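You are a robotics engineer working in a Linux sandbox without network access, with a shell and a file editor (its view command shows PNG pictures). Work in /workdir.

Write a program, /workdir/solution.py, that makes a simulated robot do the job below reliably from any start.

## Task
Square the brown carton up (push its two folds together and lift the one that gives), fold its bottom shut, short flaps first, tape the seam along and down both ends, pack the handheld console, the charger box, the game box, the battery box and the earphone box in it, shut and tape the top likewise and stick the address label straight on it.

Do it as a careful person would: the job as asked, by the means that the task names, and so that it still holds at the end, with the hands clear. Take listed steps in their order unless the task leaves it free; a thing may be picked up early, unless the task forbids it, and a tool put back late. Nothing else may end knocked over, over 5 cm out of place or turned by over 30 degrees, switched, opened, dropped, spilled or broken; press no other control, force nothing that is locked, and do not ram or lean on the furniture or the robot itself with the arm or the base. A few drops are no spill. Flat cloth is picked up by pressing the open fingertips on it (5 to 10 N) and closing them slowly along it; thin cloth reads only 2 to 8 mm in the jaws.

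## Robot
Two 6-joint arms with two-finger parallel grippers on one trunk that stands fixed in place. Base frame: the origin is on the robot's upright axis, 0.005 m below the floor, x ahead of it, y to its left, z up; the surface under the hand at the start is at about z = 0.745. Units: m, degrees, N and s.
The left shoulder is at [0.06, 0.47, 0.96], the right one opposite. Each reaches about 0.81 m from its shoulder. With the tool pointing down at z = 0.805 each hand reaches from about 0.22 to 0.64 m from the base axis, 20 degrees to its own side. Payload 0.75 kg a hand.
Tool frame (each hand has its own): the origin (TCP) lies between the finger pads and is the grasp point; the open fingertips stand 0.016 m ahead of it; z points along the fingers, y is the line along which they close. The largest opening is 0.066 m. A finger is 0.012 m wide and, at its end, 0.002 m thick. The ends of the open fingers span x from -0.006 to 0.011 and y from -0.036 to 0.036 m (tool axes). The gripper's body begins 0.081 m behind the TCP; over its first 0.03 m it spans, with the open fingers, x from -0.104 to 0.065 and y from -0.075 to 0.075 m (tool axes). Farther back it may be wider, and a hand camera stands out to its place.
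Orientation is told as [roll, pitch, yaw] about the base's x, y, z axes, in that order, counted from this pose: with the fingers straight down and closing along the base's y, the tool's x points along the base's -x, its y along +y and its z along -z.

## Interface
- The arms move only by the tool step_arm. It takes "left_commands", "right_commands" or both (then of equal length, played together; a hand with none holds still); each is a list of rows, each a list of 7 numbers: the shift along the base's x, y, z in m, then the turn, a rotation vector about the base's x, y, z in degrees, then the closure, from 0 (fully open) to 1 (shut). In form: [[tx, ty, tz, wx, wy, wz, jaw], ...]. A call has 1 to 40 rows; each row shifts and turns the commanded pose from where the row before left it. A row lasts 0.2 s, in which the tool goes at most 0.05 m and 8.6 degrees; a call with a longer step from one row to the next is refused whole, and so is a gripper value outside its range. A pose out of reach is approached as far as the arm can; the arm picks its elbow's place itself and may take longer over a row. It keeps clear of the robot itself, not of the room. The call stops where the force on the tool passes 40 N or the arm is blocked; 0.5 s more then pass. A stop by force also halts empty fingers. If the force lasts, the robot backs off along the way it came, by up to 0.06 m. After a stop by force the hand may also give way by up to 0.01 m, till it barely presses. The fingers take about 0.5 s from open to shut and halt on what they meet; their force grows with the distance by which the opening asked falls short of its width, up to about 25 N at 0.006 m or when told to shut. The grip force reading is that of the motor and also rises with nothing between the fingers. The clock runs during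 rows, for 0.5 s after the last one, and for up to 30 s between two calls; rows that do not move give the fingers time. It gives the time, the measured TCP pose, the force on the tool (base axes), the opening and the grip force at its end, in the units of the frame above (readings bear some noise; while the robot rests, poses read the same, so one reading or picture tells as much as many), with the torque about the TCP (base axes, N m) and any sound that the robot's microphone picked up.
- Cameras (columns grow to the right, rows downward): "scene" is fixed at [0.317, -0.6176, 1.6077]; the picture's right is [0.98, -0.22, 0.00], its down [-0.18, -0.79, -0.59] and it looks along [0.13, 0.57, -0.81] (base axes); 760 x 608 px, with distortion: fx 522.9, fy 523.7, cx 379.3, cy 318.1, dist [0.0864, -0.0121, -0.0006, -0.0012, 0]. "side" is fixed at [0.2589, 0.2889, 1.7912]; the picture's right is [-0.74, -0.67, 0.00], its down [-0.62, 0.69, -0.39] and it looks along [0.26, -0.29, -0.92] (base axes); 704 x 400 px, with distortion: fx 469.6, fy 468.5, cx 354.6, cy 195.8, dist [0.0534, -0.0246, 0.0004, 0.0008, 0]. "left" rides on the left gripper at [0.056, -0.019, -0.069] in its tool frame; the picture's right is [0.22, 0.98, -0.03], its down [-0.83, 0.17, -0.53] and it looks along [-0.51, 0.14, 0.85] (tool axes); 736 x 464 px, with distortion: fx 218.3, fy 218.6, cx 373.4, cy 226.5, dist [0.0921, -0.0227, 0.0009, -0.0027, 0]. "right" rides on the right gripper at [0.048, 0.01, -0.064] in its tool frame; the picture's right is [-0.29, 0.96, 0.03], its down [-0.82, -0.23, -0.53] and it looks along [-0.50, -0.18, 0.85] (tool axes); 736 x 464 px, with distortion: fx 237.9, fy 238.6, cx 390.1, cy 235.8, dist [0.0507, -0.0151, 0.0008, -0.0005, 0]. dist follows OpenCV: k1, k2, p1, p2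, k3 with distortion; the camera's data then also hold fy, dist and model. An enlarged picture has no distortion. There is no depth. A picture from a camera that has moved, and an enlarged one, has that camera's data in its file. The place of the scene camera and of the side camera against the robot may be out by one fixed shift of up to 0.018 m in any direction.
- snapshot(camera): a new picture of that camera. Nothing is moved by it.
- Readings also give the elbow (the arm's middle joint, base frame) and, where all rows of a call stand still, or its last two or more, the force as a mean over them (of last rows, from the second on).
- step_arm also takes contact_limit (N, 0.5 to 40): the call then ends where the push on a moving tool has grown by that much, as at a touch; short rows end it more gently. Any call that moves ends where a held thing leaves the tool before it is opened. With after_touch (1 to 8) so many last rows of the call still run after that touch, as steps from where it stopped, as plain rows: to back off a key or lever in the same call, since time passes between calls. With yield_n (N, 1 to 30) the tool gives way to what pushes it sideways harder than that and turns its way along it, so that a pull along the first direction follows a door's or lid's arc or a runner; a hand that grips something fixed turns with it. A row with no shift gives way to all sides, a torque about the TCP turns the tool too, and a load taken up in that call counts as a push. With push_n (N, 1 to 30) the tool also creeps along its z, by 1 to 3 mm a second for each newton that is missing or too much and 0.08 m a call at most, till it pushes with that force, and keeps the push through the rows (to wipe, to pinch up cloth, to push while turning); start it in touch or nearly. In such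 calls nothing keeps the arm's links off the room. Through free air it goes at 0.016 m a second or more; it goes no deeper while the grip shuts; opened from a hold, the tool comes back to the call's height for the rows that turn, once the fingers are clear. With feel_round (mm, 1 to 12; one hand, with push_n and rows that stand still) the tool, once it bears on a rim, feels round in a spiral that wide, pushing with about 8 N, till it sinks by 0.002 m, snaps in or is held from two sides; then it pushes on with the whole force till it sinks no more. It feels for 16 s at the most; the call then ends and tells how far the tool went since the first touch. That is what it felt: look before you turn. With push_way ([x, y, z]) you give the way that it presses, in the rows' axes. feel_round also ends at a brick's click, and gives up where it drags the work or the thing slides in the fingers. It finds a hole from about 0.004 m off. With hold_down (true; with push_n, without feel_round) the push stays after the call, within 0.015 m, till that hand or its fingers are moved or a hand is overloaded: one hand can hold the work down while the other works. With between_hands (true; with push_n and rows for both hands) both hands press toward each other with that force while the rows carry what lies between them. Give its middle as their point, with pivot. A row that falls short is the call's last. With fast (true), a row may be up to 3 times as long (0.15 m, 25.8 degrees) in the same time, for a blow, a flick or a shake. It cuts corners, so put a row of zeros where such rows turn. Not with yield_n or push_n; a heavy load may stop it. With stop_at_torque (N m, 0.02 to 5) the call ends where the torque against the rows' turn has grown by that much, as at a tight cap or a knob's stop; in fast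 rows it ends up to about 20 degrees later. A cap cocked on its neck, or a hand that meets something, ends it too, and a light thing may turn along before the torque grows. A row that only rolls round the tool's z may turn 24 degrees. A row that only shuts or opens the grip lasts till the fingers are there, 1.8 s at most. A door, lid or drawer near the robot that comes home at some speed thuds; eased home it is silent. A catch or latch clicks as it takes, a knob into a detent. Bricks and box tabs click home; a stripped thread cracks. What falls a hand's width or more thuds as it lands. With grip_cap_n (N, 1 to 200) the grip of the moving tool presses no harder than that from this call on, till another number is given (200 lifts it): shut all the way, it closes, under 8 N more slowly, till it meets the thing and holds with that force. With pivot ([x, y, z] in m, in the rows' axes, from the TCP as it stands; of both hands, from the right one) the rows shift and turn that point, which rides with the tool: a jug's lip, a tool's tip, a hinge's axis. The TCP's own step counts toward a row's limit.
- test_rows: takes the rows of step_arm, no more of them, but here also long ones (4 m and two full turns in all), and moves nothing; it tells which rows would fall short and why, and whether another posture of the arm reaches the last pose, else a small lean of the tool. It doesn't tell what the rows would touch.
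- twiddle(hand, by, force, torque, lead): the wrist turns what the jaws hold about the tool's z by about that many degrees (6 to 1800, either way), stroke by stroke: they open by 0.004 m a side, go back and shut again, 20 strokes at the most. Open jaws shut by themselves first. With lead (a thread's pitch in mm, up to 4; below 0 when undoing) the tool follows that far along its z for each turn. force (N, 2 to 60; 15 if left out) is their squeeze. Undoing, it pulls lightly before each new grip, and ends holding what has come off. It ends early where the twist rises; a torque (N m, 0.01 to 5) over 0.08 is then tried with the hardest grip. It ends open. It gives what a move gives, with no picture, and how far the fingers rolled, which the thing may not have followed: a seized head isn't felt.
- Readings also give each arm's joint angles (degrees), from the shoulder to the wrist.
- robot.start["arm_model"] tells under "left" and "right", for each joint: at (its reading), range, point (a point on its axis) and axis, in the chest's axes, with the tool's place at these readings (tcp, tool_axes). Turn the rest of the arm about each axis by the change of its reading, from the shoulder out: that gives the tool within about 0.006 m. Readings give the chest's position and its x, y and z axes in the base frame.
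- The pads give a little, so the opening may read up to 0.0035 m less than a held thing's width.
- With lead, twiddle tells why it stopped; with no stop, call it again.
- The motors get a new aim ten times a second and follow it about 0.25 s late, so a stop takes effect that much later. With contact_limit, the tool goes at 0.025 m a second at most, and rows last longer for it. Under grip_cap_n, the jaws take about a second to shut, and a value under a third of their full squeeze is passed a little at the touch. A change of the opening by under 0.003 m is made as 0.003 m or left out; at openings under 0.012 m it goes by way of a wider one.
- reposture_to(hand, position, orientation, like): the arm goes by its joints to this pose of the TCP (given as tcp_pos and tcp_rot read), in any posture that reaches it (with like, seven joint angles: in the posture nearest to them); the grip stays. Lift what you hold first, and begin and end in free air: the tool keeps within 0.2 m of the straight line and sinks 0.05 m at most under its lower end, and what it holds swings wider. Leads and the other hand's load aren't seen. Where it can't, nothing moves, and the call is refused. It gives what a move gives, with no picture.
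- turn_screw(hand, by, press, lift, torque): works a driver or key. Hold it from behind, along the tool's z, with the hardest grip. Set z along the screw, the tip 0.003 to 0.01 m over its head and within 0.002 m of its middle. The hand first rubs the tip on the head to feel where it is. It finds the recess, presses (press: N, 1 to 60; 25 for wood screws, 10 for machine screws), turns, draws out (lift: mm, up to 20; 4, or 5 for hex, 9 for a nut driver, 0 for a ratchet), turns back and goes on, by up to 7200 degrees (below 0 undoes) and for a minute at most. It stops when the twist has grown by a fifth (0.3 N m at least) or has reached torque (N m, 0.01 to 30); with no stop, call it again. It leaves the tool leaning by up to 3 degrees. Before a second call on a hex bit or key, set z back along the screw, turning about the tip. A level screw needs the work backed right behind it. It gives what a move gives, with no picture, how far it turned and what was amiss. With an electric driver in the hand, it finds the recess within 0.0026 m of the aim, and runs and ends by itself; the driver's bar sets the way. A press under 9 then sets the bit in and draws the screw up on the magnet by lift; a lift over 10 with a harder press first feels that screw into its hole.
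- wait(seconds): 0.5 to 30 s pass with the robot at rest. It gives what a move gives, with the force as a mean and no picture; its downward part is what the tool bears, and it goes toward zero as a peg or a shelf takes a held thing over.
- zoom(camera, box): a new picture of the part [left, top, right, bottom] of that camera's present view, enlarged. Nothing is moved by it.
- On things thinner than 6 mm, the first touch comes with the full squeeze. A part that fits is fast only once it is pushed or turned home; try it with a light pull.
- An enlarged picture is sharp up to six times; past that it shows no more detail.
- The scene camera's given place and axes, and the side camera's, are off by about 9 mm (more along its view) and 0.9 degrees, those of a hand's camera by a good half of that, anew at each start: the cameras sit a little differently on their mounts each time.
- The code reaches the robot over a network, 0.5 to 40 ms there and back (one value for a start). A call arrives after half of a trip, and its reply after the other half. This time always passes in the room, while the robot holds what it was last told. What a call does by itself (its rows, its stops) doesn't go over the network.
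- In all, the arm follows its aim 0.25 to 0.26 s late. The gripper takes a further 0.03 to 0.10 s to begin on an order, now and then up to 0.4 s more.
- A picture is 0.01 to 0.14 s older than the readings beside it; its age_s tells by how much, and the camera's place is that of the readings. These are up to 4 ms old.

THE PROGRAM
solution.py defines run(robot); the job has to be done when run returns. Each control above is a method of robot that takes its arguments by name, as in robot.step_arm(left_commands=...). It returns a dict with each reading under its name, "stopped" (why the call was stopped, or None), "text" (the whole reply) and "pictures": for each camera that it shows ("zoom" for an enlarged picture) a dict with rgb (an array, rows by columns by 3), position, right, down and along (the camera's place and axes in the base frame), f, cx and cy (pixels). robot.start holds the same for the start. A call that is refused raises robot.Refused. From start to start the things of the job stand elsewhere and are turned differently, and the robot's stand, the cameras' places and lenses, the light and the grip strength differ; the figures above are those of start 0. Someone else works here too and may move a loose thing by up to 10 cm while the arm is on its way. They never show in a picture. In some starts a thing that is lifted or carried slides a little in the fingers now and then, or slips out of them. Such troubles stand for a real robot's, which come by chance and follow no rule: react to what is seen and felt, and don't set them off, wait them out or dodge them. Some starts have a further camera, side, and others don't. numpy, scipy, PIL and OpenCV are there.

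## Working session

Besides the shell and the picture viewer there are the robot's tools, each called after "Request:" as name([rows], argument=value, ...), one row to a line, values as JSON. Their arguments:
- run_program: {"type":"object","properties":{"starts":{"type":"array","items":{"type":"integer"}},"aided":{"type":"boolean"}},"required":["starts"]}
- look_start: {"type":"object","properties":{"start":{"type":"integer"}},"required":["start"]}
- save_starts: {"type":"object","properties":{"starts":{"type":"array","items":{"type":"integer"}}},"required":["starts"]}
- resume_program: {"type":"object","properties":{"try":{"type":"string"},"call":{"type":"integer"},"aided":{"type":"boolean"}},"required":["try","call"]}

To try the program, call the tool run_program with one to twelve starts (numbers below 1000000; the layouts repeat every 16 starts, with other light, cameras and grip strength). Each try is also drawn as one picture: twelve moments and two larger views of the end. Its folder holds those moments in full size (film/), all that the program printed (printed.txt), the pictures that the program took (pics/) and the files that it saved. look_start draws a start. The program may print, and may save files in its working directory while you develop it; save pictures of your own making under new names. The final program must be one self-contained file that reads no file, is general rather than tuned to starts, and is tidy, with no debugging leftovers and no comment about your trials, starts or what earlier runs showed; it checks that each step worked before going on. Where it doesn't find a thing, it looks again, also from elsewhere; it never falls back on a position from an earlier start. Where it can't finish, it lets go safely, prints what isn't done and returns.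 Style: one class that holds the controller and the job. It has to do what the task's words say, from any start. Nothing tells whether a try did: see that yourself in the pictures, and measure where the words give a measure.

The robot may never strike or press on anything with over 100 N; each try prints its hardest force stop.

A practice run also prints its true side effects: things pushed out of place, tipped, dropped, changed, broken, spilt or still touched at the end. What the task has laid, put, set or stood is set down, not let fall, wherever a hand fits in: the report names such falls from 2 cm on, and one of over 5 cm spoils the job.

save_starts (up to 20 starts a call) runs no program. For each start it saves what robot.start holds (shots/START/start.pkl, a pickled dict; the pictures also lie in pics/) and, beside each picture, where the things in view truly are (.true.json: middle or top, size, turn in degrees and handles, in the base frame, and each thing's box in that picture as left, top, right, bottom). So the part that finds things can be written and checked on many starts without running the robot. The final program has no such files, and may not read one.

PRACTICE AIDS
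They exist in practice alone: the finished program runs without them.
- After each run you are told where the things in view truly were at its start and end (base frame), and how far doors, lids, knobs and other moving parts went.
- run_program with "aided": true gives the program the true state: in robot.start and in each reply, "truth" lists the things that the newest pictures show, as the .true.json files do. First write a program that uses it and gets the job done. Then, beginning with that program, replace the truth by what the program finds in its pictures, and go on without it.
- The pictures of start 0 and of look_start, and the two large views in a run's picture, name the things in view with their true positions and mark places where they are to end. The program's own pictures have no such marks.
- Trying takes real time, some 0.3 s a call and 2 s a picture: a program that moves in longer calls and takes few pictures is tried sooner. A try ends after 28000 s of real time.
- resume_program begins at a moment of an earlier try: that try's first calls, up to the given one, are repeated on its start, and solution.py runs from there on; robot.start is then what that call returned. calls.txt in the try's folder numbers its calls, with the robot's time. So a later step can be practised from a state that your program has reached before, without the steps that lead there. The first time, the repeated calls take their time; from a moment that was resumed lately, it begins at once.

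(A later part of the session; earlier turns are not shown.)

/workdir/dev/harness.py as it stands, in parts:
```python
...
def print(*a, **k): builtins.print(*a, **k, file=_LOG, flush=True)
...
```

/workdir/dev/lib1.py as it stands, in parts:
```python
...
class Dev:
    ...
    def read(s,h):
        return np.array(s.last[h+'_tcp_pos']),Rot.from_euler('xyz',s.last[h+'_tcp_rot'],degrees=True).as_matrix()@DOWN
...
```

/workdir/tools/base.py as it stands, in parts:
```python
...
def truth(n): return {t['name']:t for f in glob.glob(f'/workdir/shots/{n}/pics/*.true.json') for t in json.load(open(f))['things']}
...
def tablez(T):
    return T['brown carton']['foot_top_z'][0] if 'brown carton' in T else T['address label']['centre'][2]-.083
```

```bash
cd /workdir && cat src/d_job.py
```

```text
    # ------------------------------------------------------------------ squaring up

    def on_table(self, spot, height=0.0):
        """The place above a spot, with the level directions along its heading and to the left of that."""
        return np.array([spot[0], spot[1], self.table + height]), *level(spot[2])

    def make_room(self):
        """Slides the flat carton to where the fingers can get down beside both folds."""
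        def pressing(spot, height, force):
            middle, u, _ = self.on_table(spot, height)
            return Aim(middle - 0.05 * u, facing(u, 10), 0, -force * Z), Aim(middle + 0.19 * u, facing(-u, 10), 0, -force * Z)

        for _ in range(3):
            start, end = self.sleeve[:3], self.roomiest()
            if np.abs((end - start) * [1, 1, 0.002]).max() < 0.005:
                return
            self.fly(*pressing(start, 0.04, 0))
            self.together([pressing(start, 0.01, 0), *[pressing(spot, 0.01, 5) for spot in np.linspace(start, end, 4)],
                           pressing(end, 0.01, 0), pressing(end, 0.05, 0)], speed=0.05, spin=15)
            self.sleeve[:3] = end
            self.see_sleeve()

    def open_sleeve(self):
        """Pushes the two folds together and lifts the right one, which gives."""
        def at_folds(apart, height, force=0, lift=0.0):
            middle, u, _ = self.on_table(start, height)
            return (Aim(middle - (0.117 + apart) * u + lift / 10 * Z, facing(u, 12), 0, force * (u - Z / 5)),
                    Aim(middle + (0.267 + apart) * u + (lift + 0.001) * Z, facing(-u, -8), 0, -force * u - min(force, 3) * Z))

        def opened(angle, force, share):
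            middle, u, _ = self.on_table(start + share * (LYING - start))
            foot, top = middle - 0.117 * u + max(0.003, angle / 10000) * Z, middle + 0.117 * u + 0.15 * lean(u, Z, angle) - 0.006 * Z
            way = unit(top - foot)
            return Aim(foot, facing(u, max(12, angle - 48)), 0, force * way), Aim(top, facing(-u, np.interp(angle, (30, 80), (-8, 10))), 0, -force * way)

        self.make_room()
        start = self.sleeve[:3].copy()
        self.fly(*at_folds(0.006, 0.09))
        self.fly(*at_folds(0.006, 0.02), speed=0.1)
        self.together([at_folds(0.006, 0.001), at_folds(0, 0.001), at_folds(0, 0.001, 22)], speed=0.03)
        self.together([at_folds(0, 0.001, force, lift) for force, lift in ((26, 0.006), (30, 0.012), (34, 0.016))], speed=0.015)
        self.together([opened(*stage) for stage in ((8, 24, 0), (12, 18, 0), (20, 14, 0), (30, 10, 0), (40, 8, 0.1), (55, 7, 0.6), (70, 6, 1), (82, 5, 1))], speed=0.04, spin=15)
        self.call("wait", seconds=3)
        self.together([opened(*stage) for stage in ((65, 2, 1), (50, 1, 1), (36, 0, 1))], speed=0.05)
        self.move(self.shifted("left", 0.1 * Z + 0.02 * Y), self.shifted("right", 0.06 * Z - 0.03 * Y))
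        self.sleeve = np.array([*LYING, 32.0])
        self.see_sleeve()

    def square_sleeve(self):
        """Holds the lowest flap down and bends the walls past square, so that they spring back to square."""
        middle, u, away = self.on_table(self.sleeve)
        flap, holding = middle - 0.113 * away + 0.03 * u, facing(away, 49)

        def at_wall(angle, off=0.0):
            return Aim(middle + (0.116 + off) * u + 0.15 * lean(u, Z, angle) - np.interp(angle, (40, 90), (0.006, 0.015)) * lean(u, Z, max(angle, 90)),
                       facing(-u, np.interp(angle, (55, 125), (8, 45))), 0)

        angle = self.sleeve[3]
        self.fly([Aim(flap - 0.05 * away + 0.14 * Z, holding), Aim(flap - 0.012 * away + 0.03 * Z)], at_wall(angle + 8, 0.035))
        self.move([Aim(flap + 0.016 * Z), Aim(flap + 0.01 * Z, push=-13 * Z)], at_wall(angle, 0.012), speed=0.05)
        self.move(right=[at_wall(a) for a in np.linspace(angle, 139, 14)], speed=0.08)
        self.call("wait", seconds=5)
        self.move(right=[at_wall(a) for a in np.linspace(130, 70, 7)])
        self.move([Aim(flap + 0.02 * Z, push=0), Aim(flap + 0.08 * Z - 0.025 * away), Aim(flap + 0.17 * Z - 0.07 * away)], self.shifted("right", 0.05 * u + 0.05 * Z))
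        self.sleeve[3] = 90
        self.see_sleeve()

    def stand_up(self):
        """Takes the sleeve by its upper bottom flap and stands it bottom up."""
        middle, u, away = self.on_table(self.sleeve)
        edge = middle + 0.125 * away
        flap, axes = middle + SHORT * lean(u, Z, self.sleeve[3]) + 0.002 * Z - 0.1 * away - 0.015 * u, tool(lean(away, u, 32), Z)

        def carried(angle, lift):
            end, _, across = self.on_table(ABREAST)
            share = angle / 90
            turned = turn(share * (ABREAST[2] - self.sleeve[2]) * Z) @ turn(-1.02 * angle * u)
            return Aim(edge + share * (end - SHORT / 2 * across - edge) + lift * Z + turned @ (flap - edge), turned @ axes)

        self.fly([Aim(flap - 0.07 * away + 0.07 * Z, axes, 0.2), Aim(flap - 0.06 * away)])
        self.move(Aim(flap), speed=0.07)
        self.grip("left", 1)
        self.move([carried(*stage) for stage in ((15, 0), (40, 0), (65, 0.01), (90, 0.03))])
        self.move(carried(90, 0.003), speed=0.05)
        self.grip("left", 0.2, 0.6)
        self.move(self.shifted("left", 0.05 * Z - 0.04 * u))
        self.carton, self.rim = np.array([*ABREAST, 0, 0, 0, 0, 0.0]), 0.175
        self.see_carton()

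    # ------------------------------------------------------------------ flaps

    def fold_short_flaps(self):
        """Folds both short flaps at once, then bends them far in so that they stay down."""
        middle, e, _ = self.on_table(self.carton, self.rim - 0.002)

        def spread(angle):
            inward = level(self.carton[2] + np.interp(angle, (8, 25), (self.carton[3], 0)))[0]
            return [Aim(middle - side * LONG / 2 * e + 0.058 * lean(Z, side * inward, angle) - 0.005 * lean(side * inward, -Z, angle),
                        facing(side * inward, np.interp(angle, (15, 50), (86, 60))), 0) for side in (1, -1)]

        def pointed(angle, radius=0.055):
            tilt = np.interp(angle, (90, 150), (25, 12))
            return [Aim(middle - LONG / 2 * way + radius * lean(Z, way, angle) - 0.002 * lean(way, -Z, angle) + 0.02 * np.cross(Z, e),
                        turn(15 * e) @ tool(lean(-Z, way, tilt), -e), 1) for way in (e, -e)]

        self.fly(*[[aim._replace(place=aim.place + 0.05 * Z), aim] for aim in spread(-30)])
        self.together([spread(angle) for angle in range(-15, 40, 10)], speed=0.025)
        self.together([spread(angle) for angle in (*range(45, 100, 10), 95, 95, 70, 45, 20)], speed=0.06)
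        self.fly(*pointed(0, 0.085))
        self.together([pointed(angle) for angle in range(20, 151, 10)], speed=0.06)
        self.call("wait", seconds=4)
        self.together([pointed(angle) for angle in range(135, 0, -20)])
        self.carton[3:6] = 0, 84, 84
        self.see_carton()

    def clamp(self, spot, height, apart=0.0, force=0):
        """The aims of the shut hands against the carton's end walls."""
        middle, e, _ = self.on_table(spot, height)
        roll = np.interp(spot[2], (-90, -35), (15, 38))
        return [Aim(middle - (LONG / 2 + 0.004 + apart) * way, turn(roll * e) @ tool(lean(-Z, way, 27), -e), 1, force * way) for way in (e, -e)]

    def slide_to(self, spot):
        """Slides and turns the carton between both hands."""
        start, height = self.carton[:3], self.rim - 0.04
        self.fly(*map(list, zip(self.clamp(start, height + 0.06, 0.025), self.clamp(start, height, 0.018))))
        self.together([self.clamp(start, height), *[self.clamp(at, height, 0, 10) for at in np.linspace(start, spot, 8)],
                       self.clamp(spot, height), self.clamp(spot, height, 0.02)], speed=0.06, spin=25)
        self.together([self.clamp(spot, height + 0.06, 0.025)])
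        self.carton[:3] = spot
        self.see_carton()

    def fold_long_flaps(self):
        """Folds both long flaps at once and holds them down till their creases have set."""
        middle, e, across = self.on_table(self.carton, self.rim + 0.002)

        def spread(angle, off=0.0):
            return [Aim(middle + along * e - (SHORT / 2 + off) * way + FLAP * lean(Z, way, angle) - 0.022 * lean(Z, way, max(angle, 17 - tilt) + 13),
                        facing(way, tilt), 0) for way, along, tilt in ((-across, -0.062, 58), (across, -0.015, 27))]

        first = min(self.carton[6:]) - 5
        self.fly(*[[aim._replace(place=aim.place + 0.035 * Z), aim] for aim in spread(first, 0.02)])
        self.together([spread(angle) for angle in np.linspace(first, 90, 16)], speed=0.06)
        self.call("wait", seconds=4)
        self.together([spread(angle) for angle in (70, 45, 20)])
        self.carton[6:] = 50
        self.see_carton()

    # ------------------------------------------------------------------ tape

    def at_gun(self, height=0.0, back=0.0, jaw=None, leaning=0):
        """The aim at which the right hand has the handle of the gun as it lies; it may lean away from the label feeder."""
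        middle, a, b = self.on_table(self.gun, 0.037 + height)
        axes = turn(-leaning * a) @ tool(lean(-Z, a, np.interp(self.rim, (0.1, 0.18), (34, 28))), -b)
        return Aim(middle + GRIP @ np.array([a, b, Z]) - leaning / 4000 * b - back * lean(-Z, a, 30), axes, jaw)

    def take_gun(self):
        self.see_gun()
        self.fly(right=[self.at_gun(0.1, 0.07, 0.45, 9), self.at_gun(0, 0.07, 0.45, 9)])
        self.move(right=[self.at_gun(0, 0, 0.45, 9), self.at_gun(0, 0, 0.58, 8), self.at_gun()], speed=0.06, spin=12)
        self.grip("right", 1)
        hand, (middle, a, b) = self.pose("right"), self.on_table(self.gun, 0.037)
        self.held = (middle - hand.place) @ hand.axes, hand.axes.T @ np.column_stack([a, b, Z])
        self.load["right"] = GUN_WEIGHT
        self.move(right=[self.at_gun(0.02), self.at_gun(0.2)])

    def rolling(self, along, height, tilt, push=0 * Z):
        """The aim that sets the gun's roller so far along the seam and above the rim, with its handle tilted toward the near end."""
        middle, e, across = self.on_table(self.carton, self.rim + height)
        gun = np.column_stack([lean(-Z, e, tilt), lean(e, Z, tilt), -across])
        axes = gun @ self.held[1].T
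        roller = middle + along * e
        place = roller - gun @ ROLLER - axes @ self.held[0]
        torque = (np.cross(roller - place, push) + np.cross(roller + gun @ (0.7 * ROLL - ROLLER) - place, GUN_WEIGHT * Z)) @ across
        return Aim(place, turn(GUN_GIVE * (torque - np.clip(torque, -GUN_HOLD, GUN_HOLD)) * across) @ axes, 1, push)

    def tape(self):
        """Rolls tape up the far end, along the seam and down the near end, while the left hand holds the flaps shut."""
        self.take_gun()
        middle, e, across = self.on_table(self.carton, self.rim + 0.006)
        self.fly(right=self.rolling(0.16, 0.02, -15))
        self.see_gun_in_hand()
        astride, aside = middle - 0.05 * e, middle - 0.045 * e + 0.055 * across
        self.fly(Aim(astride + 0.08 * Z, facing(e, 35), 0), self.rolling(0.14, -0.05, -45))
        self.move([Aim(astride + 0.02 * Z), Aim(astride, push=-14 * Z)], speed=0.06)
        pace = dict(speed=0.04, spin=20)
        self.move([Aim(), Aim(push=6 * e - 14 * Z)], [self.rolling(0.125, -0.052, -45), self.rolling(0.125, -0.052, -45, -7 * e)], **pace)
        self.move(right=self.rolling(0.125, 0.004, -45, -7 * e), **pace)
        self.move(Aim(push=-14 * Z), [self.rolling(0.128, 0.006, -40), self.rolling(0.125, 0.028, -20), self.rolling(0.092, 0.026, 8)], **pace)
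        self.move(right=[self.rolling(0.092, 0.016, 10), self.rolling(0.092, 0.016, 10, -8 * Z)], **pace)
        self.move(right=self.rolling(0.112, 0.016, 10, -7 * Z), **pace)
        self.move(right=[self.rolling(0.114, 0.026, 10), self.rolling(0.092, 0.026, 10), self.rolling(0.092, 0.016, 10, -8 * Z)], **pace)
        self.move(right=self.rolling(0.05, 0.016, 10, -8 * Z), **pace)
        self.move(Aim(astride + 0.03 * Z, push=0), speed=0.05)
        self.fly(Aim(aside + 0.03 * Z, facing(across, -35)))
        self.move([Aim(aside + 0.003 * Z), Aim(aside, push=-15 * Z)], speed=0.05)
        self.move(right=[self.rolling(-0.06, 0.016, 15, -8 * Z), self.rolling(-0.095, 0.016, 22, -8 * Z)], **pace)
        self.peek(); self.save('near')
        self.move(right=[self.rolling(-0.12, 0.016, 28, -7 * Z), self.rolling(-0.132, 0.004, 42), self.rolling(-0.13, -0.002, 52)], **pace)
        self.move(Aim(push=-7 * e - 16 * Z), self.rolling(-0.125, -0.006, 53, 8 * e), **pace)
        self.move(right=self.rolling(-0.125, -0.052, 53, 8 * e), **pace)
        self.move(right=[self.rolling(-0.125, -0.052, 45, 6 * e), self.rolling(-0.127, -0.052, 33, 4 * e)], **pace)
        self.move(Aim(push=-14 * Z), self.rolling(-0.15, -0.05, 33), **pace)
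        self.move(right=self.rolling(-0.16, 0.05, 20))
        self.move(self.shifted("left", 0.06 * Z))
        self.put_gun_back()
        self.carton[4:] = 90
        self.see_carton()

    def put_gun_back(self):
        self.fly(right=[self.rolling(0.15, 0.06, -10), self.at_gun(0.22), self.at_gun(0.03)])
        self.move(right=self.at_gun(0.002), speed=0.03)
        self.load["right"] = 0
        self.move(right=self.at_gun())
        self.grip("right", 0.58)
        self.move(right=[self.at_gun(0, 0, 0.5, 9), self.at_gun(0, 0.07, 0.5, 9), self.at_gun(0.1, 0.07, 0.5, 9)], spin=15)

    # ------------------------------------------------------------------ packing

    def turn_over(self):
        """Lifts the carton between both hands and rolls it onto its side, and from there onto its bottom."""
        def rolled(roll, height, apart=0.0, force=0):
            middle, e, _ = self.on_table(self.carton, height)
            return [Aim(middle - (LONG / 2 + 0.003 + apart) * way, turn(roll * e) @ tool(lean(-Z, way, 56), -e), 1, force * way) for way in (e, -e)]

        self.fly(*rolled(48, 0.2, 0.04))
        for before, after in ((0.105, 0.078), (0.078, 0.074)):
            self.fly(*rolled(48, before, 0.02))
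            self.together([rolled(48, before), rolled(48, before, 0, 12), rolled(48, before + 0.02, 0, 12)], speed=0.05)
            self.together([rolled(roll, 0.15, 0, 12) for roll in range(33, -43, -15)], spin=25)
            self.together([rolled(-42, after, 0, 12), rolled(-42, after), rolled(-42, after, 0.02)], speed=0.05)
        self.together([rolled(-42, 0.2, 0.04)])
        self.carton[3:], self.rim = 0, 0.104
        self.see_carton()

    def splay_long_flaps(self):
        """Bends the long flaps far out, to make room for the hand."""
        middle, e, across = self.on_table(self.carton, self.rim + 0.002)

        def pulling(angle, radius=0.058):
            return [Aim(middle + SHORT / 2 * way + radius * lean(Z, way, angle), tool(lean(-Z, side * e, 40) + out * way, across), 1)
                    for way, side, out in ((across, 1, 0.15), (-across, -1, 0))]

        self.fly(*pulling(-15, 0.11))
        self.together([pulling(angle) for angle in range(-25, 126, 15)], speed=0.08)
        self.call("wait", seconds=3)
        self.together([pulling(angle) for angle in (100, 70, 40)] + [pulling(20, 0.12)])
        self.carton[6:] = -70
        self.see_carton()
```

```bash
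cd /workdir && cat dev/harness.py; cat tools/build.sh tools/log.sh tools/sub.py tools/dry2.py tools/base.py tools/mont.py
```

```text
# ======================= development harness (not part of the final program)
import pickle, time, builtins, traceback, os
np.set_printoptions(precision=3, suppress=True, linewidth=220)
_LOG = open('log.txt', 'w')
def print(*a, **k): builtins.print(*a, **k, file=_LOG, flush=True)
def r(v, k=1, n=0): return np.round(np.asarray(v, float) * k, n).astype(int if n == 0 else float).tolist()
SHORTN = lambda n: n[13:].replace(' bottom flap', 'B').replace(' top flap', 'T').replace(' wall', 'W')

class Dev(Job):
    verbose = False
    def __init__(s, robot, resume=None):
        if resume:
            s.__dict__.update(pickle.load(open('/workdir/runs/%s.pkl' % resume, 'rb'))); s.robot = robot; s.now = robot.start; s.T = {}
        else:
            s.n = 0; s.T = {}; s.ever = {}; s.stage = 'start'; s.looks = 0; s.note(robot.start); Job.__init__(s, robot)
    def save(s, tag):
        pickle.dump({k: v for k, v in s.__dict__.items() if k not in ('robot', 'now', 'verbose', 'chunk')}, open(tag + '.pkl', 'wb'))
        print('== %s call %d t %.0f cpu %.0f' % (tag, s.n, s.now['time'], time.process_time()))
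    def note(s, reply):
        for t in reply.get('truth') or []: s.T[t['name']] = s.ever[t['name']] = t
    def call(s, control, **kw):
        if control in ('step_arm',): s.T = {}
        k = len(s.sounds); reply = Job.call(s, control, **kw); s.n += 1; s.note(reply)
        extra = [l for l in reply['text'].split('\n') if not l.startswith(('time', 'left_', 'right_', 'chest', 'left joints', 'right joints', 'stops so', 'heard'))]
        if extra and control in ('step_arm', 'wait') and not DRY: print('  !!', s.n, reply.get('stopped'), extra)
        if s.sounds[k:]: print('  heard', s.n, s.sounds[k:])
        if s.verbose and control == 'step_arm': s.show([h for h in HANDS if h + '_commands' in kw])
        return reply
    chunk = 0
    def play(s, paths, *a, **k):
        if not s.chunk or DRY: return Job.play(s, paths, *a, **k)
        for i in range(0, max(map(len, paths.values())), s.chunk):
            Job.play(s, {h: p[i:i + s.chunk] or p[-1:] for h, p in paths.items()}, *a, **k)
    def show(s, hands=HANDS):
        o = []
        for h in hands:
            a, g = s.pose(h), forward(h, s.goal[h])
            o += [h[0], r(a.place, 1e3), 'err', r(a.place - g.place, 1e3), 'F', r(s.force(h)), 'w', r(s.width(h), 1e3), 'q3', r(s.goal[h][2])]
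        print('  ', s.n, *o, s.state())
    def state(s):
        o = ' '.join(sorted('%s=%d' % (SHORTN(n), t['now']) for n, t in s.T.items() if 'now' in t and abs(t['now']) > .9))
        c = s.T.get('brown carton')
        return o + (' C%s %d/%d' % (r(c['centre'], 1e3), c['yaw'], c['tilt']) if c else '')
    def adjust(s, shots):
        c = Job.adjust(s, shots); print('adjust', c, s.offset); return c
    def look(s, at, half, *a, **k):
        views = Job.look(s, at, half, *a, **k); s.keep(views, at=at, half=half); return views
    def keep(s, views, **k):
        s.looks += 1
        if DRY: return
        state = {n: getattr(s, n) for n in ('table', 'sleeve', 'carton', 'rim', 'gun', 'held', 'label', 'subject') if hasattr(s, n)}
        pickle.dump(dict(k, views=[tuple(v._replace(rgb=cv2.imencode('.png', v.rgb)[1])) for v in views], truth=dict(s.T), ever=dict(s.ever), q={h: s.joints(h) for h in HANDS},
                         width={h: s.width(h) for h in HANDS}, stage=s.stage, state=state), open('look_%03d_%s.pkl' % (s.looks, s.stage), 'wb'))
    def peek(s, at=None, half=.2, cameras=('scene',)):
        for c in cameras: s.shoot(c, *(() if c in HANDS else (s.on_table(s.carton, s.rim)[0] if at is None else at, half)))
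    # ---- truth
    def true_sleeve(s):
        c = s.T.get('brown carton'); w = [180 - t['now'] if 'back' in n else t['now'] for n, t in s.T.items() if n.endswith(' wall')]
        if not w: return None
        if c: return np.array([*c['centre'][:2], c['yaw'], w[0]])
        for n, k in (('left', -.11), ('right', .11), ('back', 0)):
            t = s.T.get('brown carton %s wall' % n)
            if t:
                yaw = wrap(heading(t['axis']), 180) - 90; u = level(yaw)[0]
                return np.array([*(t['centre'] - u * (k + (.15 if n == 'back' else .075) * np.cos(np.radians(w[0]))))[:2], yaw, w[0]])
    def true_carton(s):
        part = 'bottom' if s.rim > .14 else 'top'; F = {n: s.T.get('brown carton %s %s flap' % (n, part)) for n in ('left', 'right', 'back', 'front')}
        out = s.carton.copy(); g = s.on_table(out)[0]; ys = {0: [], 90: []}; cs = []
        for n, t in F.items():
            if t: k = 90 * (n in ('left', 'right')); ys[k].append(out[2] + wrap(heading(t['axis']) - k - out[2], 180))
        if not (ys[0] or ys[90]): return None
        out[2] = np.mean(ys[0] or ys[90]); out[3] = np.mean(ys[90] or ys[0]) - out[2]; e, l = level(out[2])[0], level(out[2] + out[3])[1]
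        for n, t in F.items():
            if t:
                short = n in ('left', 'right'); w = e if short else l; sg = np.sign((t['pivot'] - g) @ w)
                cs.append(t['pivot'] - sg * w * (LONG if short else SHORT) / 2); out[(4 + (sg > 0)) if short else (6 + (sg < 0))] = t['now']
        out[:2] = np.mean(cs, 0)[:2]; return out

class Aided(Dev):
    def survey(s):
        if QUICK or DRY: s.offset = dict(left=np.array([.34, -.02, -.23, -.5, 1.92, 1.9]), right=np.array([1.22, .03, .09, -3.47, .5, -1.14])); [s.take_over(h) for h in HANDS]
        else: Job.survey(s); s.keep(s.overview); del s.overview
    def see_table(s):
        s.table = s.ever['address label']['centre'][2] - .083
        s.fly(s.vantage('left', np.array([.3, .35, 1.13]), np.array([.5, .4, .75])), s.vantage('right', np.array([.27, -.25, 1.13]), np.array([.43, -.3, .75])))
        s.keep([s.view(*s.shoot(h)) for h in HANDS])
        s.sleeve = np.array([.45, .1, -90, 2]); s.see_sleeve()
        print({n: (t['centre'], t['yaw'], t['size']) for n, t in s.ever.items() if 'board' in n or 'gun' in n})
    def roomiest(s):
        if not hasattr(s, 'room'): s.room = s.sleeve[:3] + [0, .04, 0]
        return s.room
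    def see_sleeve(s):
        m, u, _ = s.on_table(s.sleeve); at = m + .075 * lean(u, Z, s.sleeve[3]); s.stand_back(at); s.look(at, .22)
        t = None if DRY else s.true_sleeve(); print('  sleeve', s.sleeve, '->', t)
        if t is not None: s.sleeve = t
    def see_carton(s):
        at = s.on_table(s.carton, s.rim)[0]; s.stand_back(at); s.look(at, .2)
        t = None if DRY else s.true_carton(); print('  carton', s.carton, '->', t, s.state())
        if t is not None: s.carton = t
    def see_gun(s):
        at = np.array([.43, -.26, s.table + .04]); s.fly(right=s.vantage('right', np.array([.28, -.25, 1.1]), at)); s.look(at, .18, ['right'])
        t = s.ever.get('red tape gun') or dict(centre=[.45, -.258], yaw=-1); s.gun = np.array([*t['centre'][:2], t['yaw']]); print('  gun', s.gun, 'red tape gun' in s.T)
    def true_held(s):
        g = s.T.get('red tape gun')
        if not g or DRY: return None
        p, R = s.pose('right')[:2]; G = (g['centre'] - p) @ R; H = (g['handles'][0] - p) @ R; A = s.held[1]
        return G, Rotation.align_vectors([H - G], [A @ [-.094, -.0172, 0]])[0].as_matrix() @ A
    def see_gun_in_hand(s):
        at = s.pose('right').place - .1 * Z; s.fly(s.vantage('left', np.array([.4, .1, 1.08]), at)); s.look(at, .18); t = s.true_held()
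        print('  held', t and (r((t[0] - s.held[0]) @ s.held[1], 1e3), r(turn_of(t[1] @ s.held[1].T) @ s.held[1], 1, 1)))
        if t: s.held = t
    def state(s):
        o = Dev.state(s)
        if s.load['right'] > 3 and s.true_held():
            G, A = s.true_held(); p, R = s.pose('right')[:2]; c = s.true_carton(); m, e, l = s.on_table(s.carton if c is None else c, s.rim)
            o = 'roller %s slip %s box %s' % (r(np.array([e, l, Z]) @ (p + R @ (G + A @ ROLLER) - m), 1e3), r(turn_of(A @ s.held[1].T) @ s.held[1]), None if c is None else r(c * [1e3, 1e3, 1, 1, 1, 1, 1, 1]))
        return o

def drive(s, stages, first=None, last=None, verbose=()):
    names = [n for n, _ in stages]
    try:
        for n, f in stages[names.index(first) if first else 0: names.index(last) + 1 if last else None]:
            s.stage = n; s.verbose = n in verbose and not DRY; s.save(n); f()
        s.save('end')
    except Exception: print('\n'.join(l[:200] for l in traceback.format_exc().split('\n')[3:] if l[:3] != '   ')); s.show()

def chain(s):
    return [('survey', s.survey), ('table', s.see_table), ('open', s.open_sleeve), ('square', s.square_sleeve), ('stand', s.stand_up), ('short1', s.fold_short_flaps),
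            ('slide1', lambda: s.slide_to(ASLANT)), ('long1', s.fold_long_flaps), ('tape1', s.tape), ('slide2', lambda: s.slide_to(ABREAST)), ('flip', s.turn_over),
            ('splay', s.splay_long_flaps), ('short2', s.fold_short_flaps), ('slide3', lambda: s.slide_to(ASLANT)), ('long2', s.fold_long_flaps), ('tape2', s.tape)]
DRY = bool(os.environ.get('DRY')); QUICK = False
#!/bin/bash
# build.sh 'python lines for run(robot)'  -> solution.py with harness
cd /workdir; cat src/a_head.py src/b_core.py src/c_see.py src/d_job.py dev/harness.py > solution.py; echo "def run(robot):" >> solution.py; echo "$1" | sed 's/^/    /' >> solution.py
#!/bin/bash
cd /workdir; R=${RUN:-$(ls -dt runs/* | head -1)}; echo $R; cut -c1-${1:-260} $R/log.txt
def sub(f,*pairs):
    f='/workdir/'+f; s=open(f).read()
    for a,b in zip(pairs[::2],pairs[1::2]):
        assert s.count(a)==1,(s.count(a),a); s=s.replace(a,b)
    open(f,'w').write(s)
def method(f,text):
    """replace (or append) whole methods/functions given in text"""
    import re
    f='/workdir/'+f; s=open(f).read(); ind=re.search(r'^( *)def ',text,re.M).group(1)
    for part in re.split(r'^(?=%sdef )'%ind,text,flags=re.M):
        if not part.strip(): continue
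        name=re.match(r' *def (\w+)',part).group(1); part=part.rstrip('\n')+'\n'
        m=list(re.finditer(r'^%sdef %s\(.*\n(?:(?:\n)*%s .*\n)*'%(ind,name,ind),s,re.M))
        s=s[:m[-1].start()]+part+s[m[-1].end():] if m else s.rstrip('\n')+('\n\n' if ind else '\n\n\n')+part
    open(f,'w').write(s)
"""kinematic dry run of solution.py (new structure): dry2.py start ; prints per stage the tightest figures"""
import sys,os,glob,runpy,pickle,json,numpy as np
os.environ['DRY']='1'; os.chdir('/workdir/tmp'); G={'__name__':'sol'}; exec(compile(open('/workdir/solution.py').read(),'/workdir/solution.py','exec'),G); globals().update({k:v for k,v in G.items() if k not in('print','__name__')})
st=pickle.load(open(f'/workdir/shots/{sys.argv[1]}/start.pkl','rb'))
T={t['name']:t for f in glob.glob(f'/workdir/shots/{sys.argv[1]}/pics/*.true.json') for t in json.load(open(f))['things']}
box=lambda x,y,z:[[a,b,-c] for a in np.linspace(*x,3) for b in np.linspace(*y,5) for c in z]
BODY=np.array(box((-.02,.02),(-.076,.076),(.095,.115))+box((.045,.065),(-.02,.02),(.09,.11))+box((-.113,-.06),(-.025,.025),(.11,.155))+box((-.03,.03),(-.03,.03),(.15,.2,.25)))
S={}; J=[]
class R:
    class Refused(Exception): pass
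    t=0; start=dict(st,truth=list(T.values()))
    def out(s):
        o=dict(st,truth=list(T.values()),time=s.t,pictures=dict(st['pictures'],zoom=st['pictures']['scene']))
        for h in HANDS:
            if J:
                j=J[0]; a=forward(h,j.goal[h]-j.offset[h]); o[h+'_tcp_pos']=a.place-TIP*a.axes[:,2]; o[h+'_tcp_rot']=Rotation.from_matrix(a.axes@DOWN).as_euler('xyz',degrees=True); o[h+'_width']=getattr(j,'expect',0) or .066*(1-j.jaw[h])
        return o
    def step_arm(s,**k): s.t+=.2*max(len(v) for v in k.values() if isinstance(v,list))+.5; return s.out()
    def __getattr__(s,n): return lambda **k:s.out()
play=Job.play
def spy(j,paths,*a,**k):
    J[:]=[j]; d=S.setdefault(j.stage,{})
    def low(k,v):
        if k not in d or v<d[k][0]: d[k]=(round(float(v)),j.n+1)
    for i in range(max(map(len,paths.values()))):
        P={}
        for h in HANDS:
            q=paths[h][min(i,len(paths[h])-1)][0] if h in paths else j.goal[h]; A=forward(h,q); P[h]=A.place+BODY@A.axes.T
            low(h[0]+'q3',q[2]); low(h[0]+'q5',q[4]); low(h[0]+'lim',min((q-LOWEST)[[0,1,3,5]].min(),(HIGHEST-q).min())); low(h[0]+'z',1e3*(P[h][:,2]-np.where(P[h][:,0]<.18,.833,getattr(j,'table',.74))).min())
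        low('gap',1e3*np.linalg.norm(P['left'][:,None]-P['right'],axis=2).min())
    try: play(j,paths,*a,**k)
    except RuntimeError as e:
        print('!!',j.stage,j.n+1,e)
        for h,p in paths.items():
            if h in str(e): print(np.round([j.goal[h]]+[s[0] for s in p][::max(1,len(p)//8)]+[p[-1][0]]).astype(int).tolist())
            j.goal[h],j.jaw[h],j.push[h]=p[-1]
        j.call('wait')
Job.play=spy; Dev.save=lambda s,t:None
rb=R(); run(rb)
for k,d in S.items(): print(k,' '.join('%s=%d@%d'%(n,*v) for n,v in d.items() if v[0]<{'q3':52,'q5':22,'lim':10,'z':50,'ap':70}[n[1:]]))
print('t',round(rb.t)); os.system('grep -A12 -E "Traceback|File" /workdir/tmp/log.txt')
import re
src=open('/workdir/dev/lib0.py').read().split('import builtins')[0]
exec(src); exec(open('/workdir/dev/kin.py').read())
import sys; sys.path.insert(0,'/workdir/tools')
from mont import mont
from scipy.optimize import least_squares
class Cam:
    def __init__(s,k):
        s.p=np.array(k['position'],float); s.R=Rot.from_matrix(np.c_[k['right'],k['down'],k['along']]).as_matrix(); s.f=np.array([k['f'],k.get('fy',k['f'])]); s.c=np.array([k['cx'],k['cy']]); s.d=np.array(k.get('dist',[0]*5),float); s.rgb=k.get('rgb')
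    def proj(s,P,dx=None):
        p,R=(s.p,s.R) if dx is None else (s.p+dx[:3]*1e-3,rmat(dx[3:6])@s.R)
        c=(np.asarray(P)-p)@R; z=np.maximum(c[...,2],1e-3); x,y=c[...,0]/z,c[...,1]/z; r=np.minimum(x*x+y*y,3.5); k1,k2,p1,p2,_=s.d; g=1+k1*r+k2*r*r
        return np.stack([x*g+2*p1*x*y*(r<3.5)+p2*(r+2*x*x)*(r<3.5),y*g+p1*(r+2*y*y)*(r<3.5)+2*p2*x*y*(r<3.5)],-1)*s.f+s.c
    def ray(s,uv):
        K=np.array([[s.f[0],0,s.c[0]],[0,s.f[1],s.c[1]],[0,0,1]]); n=cv2.undistortPoints(np.array(uv,float).reshape(-1,1,2),K,s.d).reshape(-1,2)
        return np.c_[n,np.ones(len(n))]@s.R.T
    def onz(s,uv,z):
        r=s.ray(uv); return s.p+r*((z-s.p[2])/r[:,2:3])
def load(f):
    k=json.load(open(f[:-4]+'.json')); k['rgb']=cv2.imread(f)[...,::-1].copy(); return Cam(k)
def rect(c,yaw,a,b,z):
    u=Rz(yaw)@X; f=Rz(yaw)@Y; c=np.r_[c[:2],z]; P=[c+i*a/2*u+j*b/2*f for i,j in((-1,-1),(1,-1),(1,1),(-1,1))]; return [(P[i],P[(i+1)%4]) for i in range(4)]
def truth_segs(T):
    S=[]
    for n,t in T.items():
        if n=='brown carton':
            u=Rz(t['yaw'])@X; f=np.cross(Z,u); c=np.array(t['centre'])+.075*u; S+=rect(c,t['yaw'],.364,.251,c[2]+.008); c[2]+=.01
            for g in(-1,1):
                for e in(-.003,.003): S.append((c+(e-.035)*u+g*.05*f,c+(e-.035)*u+g*.125*f))
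        elif 'foot_top_z' in t and 'gun' not in n and ('box' in n or 'board' in n or 'label' in n or 'handheld' in n) and t['centre'][1]>-.55: S+=rect(t['centre'],t['yaw'],*t['size'][:2],t['foot_top_z'][1])
    return S
def draw(im,cam,S,col,dx=None):
    for a,b in S:
        P=np.linspace(a,b,12)
        if ((P-cam.p)@cam.R[:,2]).min()<.02: continue
        cv2.polylines(im,[np.int32(np.clip(cam.proj(P,dx),-3000,3000)*8)],False,col,1,cv2.LINE_AA,3)
def topdown(cam,z,x0,x1,y0,y1,res=.001,grid=.05):
    xs=np.arange(x1,x0,-res); ys=np.arange(y1,y0,-res); P=np.stack([*np.meshgrid(xs,ys,indexing='ij'),np.full((len(xs),len(ys)),z)],-1)
    uv=cam.proj(P).astype(np.float32); im=cv2.remap(cam.rgb[...,::-1].copy(),uv[...,0],uv[...,1],cv2.INTER_CUBIC)
    if grid:
        for x in np.arange(np.ceil(x0/grid)*grid,x1,grid):
            for y in np.arange(np.ceil(y0/grid)*grid,y1,grid): cv2.circle(im,(int((y1-y)/res),int((x1-x)/res)),1,(0,255,0),-1)
    return im
def truth(n): return {t['name']:t for f in glob.glob(f'/workdir/shots/{n}/pics/*.true.json') for t in json.load(open(f))['things']}
def start(n): return pickle.load(open(f'/workdir/shots/{n}/start.pkl','rb'))
import glob
def tablez(T):
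    return T['brown carton']['foot_top_z'][0] if 'brown carton' in T else T['address label']['centre'][2]-.083
import sys, numpy as np, cv2
def mont(files, out, cols, scale=1.0, labels=None):
    ims=[cv2.imread(f) if isinstance(f,str) else f for f in files]
    ims=[cv2.resize(i,None,fx=scale,fy=scale,interpolation=cv2.INTER_AREA if scale<1 else cv2.INTER_CUBIC) for i in ims]
    h=max(i.shape[0] for i in ims); w=max(i.shape[1] for i in ims)
    rows=(len(ims)+cols-1)//cols
    M=np.zeros((rows*h,cols*w,3),np.uint8)
    for k,i in enumerate(ims):
        r,c=divmod(k,cols)
        M[r*h:r*h+i.shape[0],c*w:c*w+i.shape[1]]=i
        t=labels[k] if labels else (files[k][-28:] if isinstance(files[k],str) else str(k))
        cv2.putText(M,str(t),(c*w+3,r*h+14),0,0.45,(0,255,255),1)
    cv2.imwrite(out,M)
if __name__=='__main__':
    mont(sys.argv[4:],sys.argv[1],int(sys.argv[2]),float(sys.argv[3]))
```

View /workdir/start0/pics/000_scene.png

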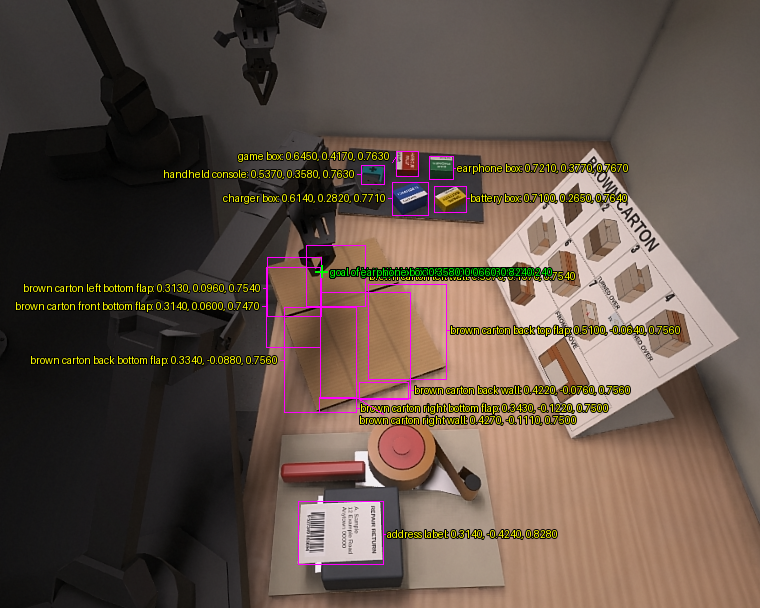

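```bash
cd /workdir && cat > tmp/items.py <<'EOF'
exec(open('/workdir/tools/base.py').read())
np.set_printoptions(precision=3,suppress=True,linewidth=200)
for n in list(range(16))+[16,25,32,41]:
    T=truth(n); print(n, 'table %.3f'%tablez(T))
    for k,t in T.items():
        if any(w in k for w in('console',' box','board')):
            c=np.array(t['centre']); print('   %-18s'%k,c,'yaw %4d'%t['yaw'],np.array(t['size']),'r=%.3f'%np.hypot(c[0]-.06,c[1]-.47)) if c[1]>0 else None
EOF
python3 tmp/items.py
```

```text
0 table 0.745
   handheld console   [0.537 0.358 0.763] yaw -112 [0.123 0.054 0.02 ] r=0.490
   charger box        [0.614 0.282 0.771] yaw   17 [0.067 0.05  0.035] r=0.585
   game box           [0.645 0.417 0.763] yaw -106 [0.072 0.054 0.019] r=0.587
   battery box        [0.71  0.265 0.764] yaw -159 [0.062 0.041 0.021] r=0.682
   earphone box       [0.721 0.377 0.767] yaw  164 [0.054 0.054 0.027] r=0.668
1 table 0.735
   handheld console   [0.456 0.378 0.753] yaw   21 [0.121 0.053 0.019] r=0.407
   charger box        [0.499 0.296 0.76 ] yaw  163 [0.066 0.049 0.035] r=0.472
   game box           [0.57  0.385 0.752] yaw   83 [0.071 0.053 0.018] r=0.517
   battery box        [0.623 0.263 0.753] yaw   15 [0.061 0.041 0.02 ] r=0.600
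   earphone box       [0.651 0.373 0.756] yaw  165 [0.053 0.053 0.027] r=0.599
   black job board    [0.568 0.354 0.739] yaw -117 [0.24  0.34  0.008] r=0.521
2 table 0.745
   handheld console   [0.648 0.497 0.763] yaw  -30 [0.123 0.054 0.02 ] r=0.589
   charger box        [0.567 0.448 0.769] yaw   82 [0.06  0.045 0.032] r=0.507
   game box           [0.667 0.397 0.761] yaw -105 [0.065 0.048 0.017] r=0.611
   battery box        [0.543 0.336 0.762] yaw  -75 [0.056 0.037 0.019] r=0.501
   earphone box       [0.669 0.278 0.765] yaw   10 [0.048 0.048 0.024] r=0.639
3 table 0.749
   handheld console   [0.553 0.242 0.767] yaw  154 [0.124 0.055 0.02 ] r=0.543
   charger box        [0.659 0.319 0.773] yaw  -67 [0.063 0.046 0.033] r=0.618
   game box           [0.548 0.349 0.766] yaw  -35 [0.068 0.05  0.017] r=0.503
   battery box        [0.68  0.433 0.767] yaw  139 [0.058 0.039 0.019] r=0.621
   earphone box       [0.575 0.471 0.769] yaw  -85 [0.05  0.05  0.025] r=0.515
   black job board    [0.594 0.367 0.753] yaw  -24 [0.24  0.34  0.008] r=0.544
4 table 0.748
   handheld console   [0.514 0.368 0.766] yaw   40 [0.117 0.051 0.019] r=0.465
   charger box        [0.584 0.288 0.772] yaw -168 [0.062 0.046 0.032] r=0.555
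   game box           [0.631 0.424 0.765] yaw -134 [0.066 0.049 0.017] r=0.573
   battery box        [0.688 0.3   0.766] yaw  154 [0.057 0.038 0.019] r=0.651
   earphone box       [0.731 0.359 0.769] yaw   10 [0.049 0.049 0.025] r=0.680
5 table 0.744
   handheld console   [0.485 0.475 0.762] yaw  163 [0.124 0.055 0.02 ] r=0.425
   charger box        [0.451 0.376 0.769] yaw  103 [0.063 0.046 0.033] r=0.402
   game box           [0.564 0.378 0.761] yaw  110 [0.067 0.05  0.017] r=0.512
   battery box        [0.482 0.258 0.762] yaw -174 [0.058 0.038 0.019] r=0.472
   earphone box       [0.587 0.277 0.765] yaw -155 [0.05  0.05  0.025] r=0.561
6 table 0.738
   handheld console   [0.311 0.454 0.756] yaw   94 [0.121 0.053 0.019] r=0.252
   charger box        [0.391 0.411 0.763] yaw  -95 [0.066 0.049 0.035] r=0.336
   game box           [0.378 0.539 0.755] yaw  -41 [0.071 0.053 0.018] r=0.325
   battery box        [0.486 0.427 0.756] yaw   58 [0.061 0.041 0.02 ] r=0.428
   earphone box       [0.504 0.542 0.759] yaw  -32 [0.053 0.053 0.026] r=0.450
   black job board    [0.413 0.492 0.742] yaw  -84 [0.24  0.34  0.008] r=0.354
7 table 0.740
   handheld console   [0.452 0.36  0.757] yaw  -81 [0.117 0.051 0.019] r=0.407
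   charger box        [0.537 0.267 0.765] yaw   -8 [0.067 0.05  0.035] r=0.518
   game box           [0.545 0.402 0.757] yaw -137 [0.073 0.054 0.019] r=0.490
   battery box        [0.629 0.257 0.758] yaw  106 [0.062 0.042 0.021] r=0.608
   earphone box       [0.669 0.34  0.761] yaw   43 [0.054 0.054 0.027] r=0.623
8 table 0.747
   handheld console   [0.583 0.411 0.764] yaw -120 [0.122 0.054 0.02 ] r=0.526
   charger box        [0.527 0.51  0.771] yaw -109 [0.064 0.047 0.033] r=0.469
   game box           [0.475 0.414 0.763] yaw  -74 [0.069 0.051 0.018] r=0.419
   battery box        [0.435 0.529 0.764] yaw    3 [0.059 0.039 0.02 ] r=0.380
   earphone box       [0.363 0.417 0.767] yaw  -28 [0.051 0.051 0.026] r=0.308
   black job board    [0.473 0.452 0.751] yaw   73 [0.24  0.34  0.008] r=0.413
9 table 0.740
   handheld console   [0.365 0.463 0.758] yaw -125 [0.12  0.053 0.019] r=0.305
   charger box        [0.446 0.345 0.766] yaw  147 [0.069 0.051 0.036] r=0.406
   game box           [0.476 0.452 0.758] yaw   -5 [0.075 0.055 0.019] r=0.416
   battery box        [0.55  0.344 0.759] yaw -125 [0.064 0.043 0.021] r=0.506
   earphone box       [0.582 0.459 0.762] yaw -120 [0.055 0.055 0.028] r=0.522
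10 table 0.737
   handheld console   [0.703 0.54  0.754] yaw  -83 [0.123 0.054 0.02 ] r=0.647
   charger box        [0.607 0.56  0.762] yaw -162 [0.067 0.049 0.035] r=0.554
   game box           [0.619 0.462 0.754] yaw  -46 [0.072 0.053 0.018] r=0.559
   battery box        [0.524 0.571 0.755] yaw  179 [0.061 0.041 0.02 ] r=0.475
   earphone box       [0.496 0.478 0.758] yaw   45 [0.053 0.053 0.027] r=0.436
   black job board    [0.587 0.506 0.741] yaw   84 [0.24  0.34  0.008] r=0.528
11 table 0.734
   handheld console   [0.709 0.311 0.752] yaw -112 [0.118 0.052 0.019] r=0.668
   charger box        [0.627 0.412 0.758] yaw  138 [0.06  0.044 0.031] r=0.570
   game box           [0.57  0.315 0.751] yaw  171 [0.065 0.048 0.017] r=0.533
   battery box        [0.541 0.457 0.752] yaw   17 [0.055 0.037 0.018] r=0.481
   earphone box       [0.489 0.376 0.755] yaw -109 [0.048 0.048 0.024] r=0.439
12 table 0.744
   handheld console   [0.452 0.543 0.762] yaw  -89 [0.123 0.054 0.02 ] r=0.399
   charger box        [0.362 0.587 0.768] yaw -131 [0.062 0.046 0.033] r=0.324
   game box           [0.354 0.485 0.76 ] yaw  161 [0.067 0.05  0.017] r=0.294
   battery box        [0.258 0.606 0.761] yaw -165 [0.057 0.038 0.019] r=0.240
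   earphone box       [0.245 0.484 0.764] yaw   23 [0.05  0.05  0.025] r=0.186
13 table 0.743
   handheld console   [0.734 0.376 0.761] yaw   48 [0.123 0.054 0.02 ] r=0.681
   charger box        [0.692 0.458 0.768] yaw  -12 [0.066 0.049 0.034] r=0.632
   game box           [0.622 0.372 0.76 ] yaw  -76 [0.071 0.053 0.018] r=0.570
   battery box        [0.576 0.541 0.761] yaw  -99 [0.061 0.04  0.02 ] r=0.521
   earphone box       [0.549 0.428 0.764] yaw  -52 [0.053 0.053 0.026] r=0.491
14 table 0.735
   handheld console   [0.514 0.419 0.753] yaw -110 [0.125 0.055 0.02 ] r=0.457
   charger box        [0.588 0.404 0.762] yaw   67 [0.07  0.052 0.037] r=0.532
   game box           [0.607 0.512 0.753] yaw    5 [0.075 0.056 0.019] r=0.549
   battery box        [0.705 0.376 0.754] yaw   57 [0.065 0.043 0.022] r=0.652
   earphone box       [0.705 0.504 0.758] yaw   64 [0.056 0.056 0.028] r=0.646
15 table 0.742
   handheld console   [0.388 0.399 0.76 ] yaw   83 [0.117 0.052 0.019] r=0.336
   charger box        [0.508 0.376 0.767] yaw -102 [0.062 0.046 0.032] r=0.458
   game box           [0.46  0.48  0.759] yaw  156 [0.067 0.049 0.017] r=0.400
   battery box        [0.622 0.388 0.76 ] yaw  178 [0.057 0.038 0.019] r=0.568
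   earphone box       [0.575 0.475 0.763] yaw  -55 [0.049 0.049 0.025] r=0.515
16 table 0.745
   handheld console   [0.537 0.358 0.763] yaw -112 [0.123 0.054 0.02 ] r=0.490
   charger box        [0.614 0.282 0.771] yaw   17 [0.067 0.05  0.035] r=0.585
   game box           [0.645 0.417 0.763] yaw -106 [0.072 0.054 0.019] r=0.587
   battery box        [0.71  0.265 0.764] yaw -159 [0.062 0.041 0.021] r=0.682
   earphone box       [0.721 0.377 0.767] yaw  164 [0.054 0.054 0.027] r=0.668
25 table 0.740
   handheld console   [0.365 0.463 0.758] yaw -125 [0.12  0.053 0.019] r=0.305
   charger box        [0.446 0.345 0.766] yaw  147 [0.069 0.051 0.036] r=0.406
   game box           [0.476 0.452 0.758] yaw   -5 [0.075 0.055 0.019] r=0.416
   battery box        [0.55  0.344 0.759] yaw -125 [0.064 0.043 0.021] r=0.506
   earphone box       [0.582 0.459 0.762] yaw -120 [0.055 0.055 0.028] r=0.522
32 table 0.745
   handheld console   [0.537 0.358 0.763] yaw -112 [0.123 0.054 0.02 ] r=0.490
   charger box        [0.614 0.282 0.771] yaw   17 [0.067 0.05  0.035] r=0.585
   game box           [0.645 0.416 0.763] yaw -106 [0.072 0.054 0.019] r=0.587
   battery box        [0.71  0.264 0.764] yaw -159 [0.062 0.041 0.021] r=0.682
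   earphone box       [0.721 0.377 0.767] yaw  164 [0.054 0.054 0.027] r=0.668
41 table 0.740
   handheld console   [0.365 0.463 0.758] yaw -125 [0.12  0.053 0.019] r=0.305
   charger box        [0.446 0.345 0.766] yaw  147 [0.069 0.051 0.036] r=0.406
   game box           [0.476 0.452 0.758] yaw   -5 [0.075 0.055 0.019] r=0.416
   battery box        [0.55  0.344 0.759] yaw -125 [0.064 0.043 0.021] r=0.506
   earphone box       [0.582 0.459 0.762] yaw -120 [0.055 0.055 0.028] r=0.522
   black job board    [0.488 0.424 0.744] yaw -110 [0.24  0.34  0.008] r=0.430
```

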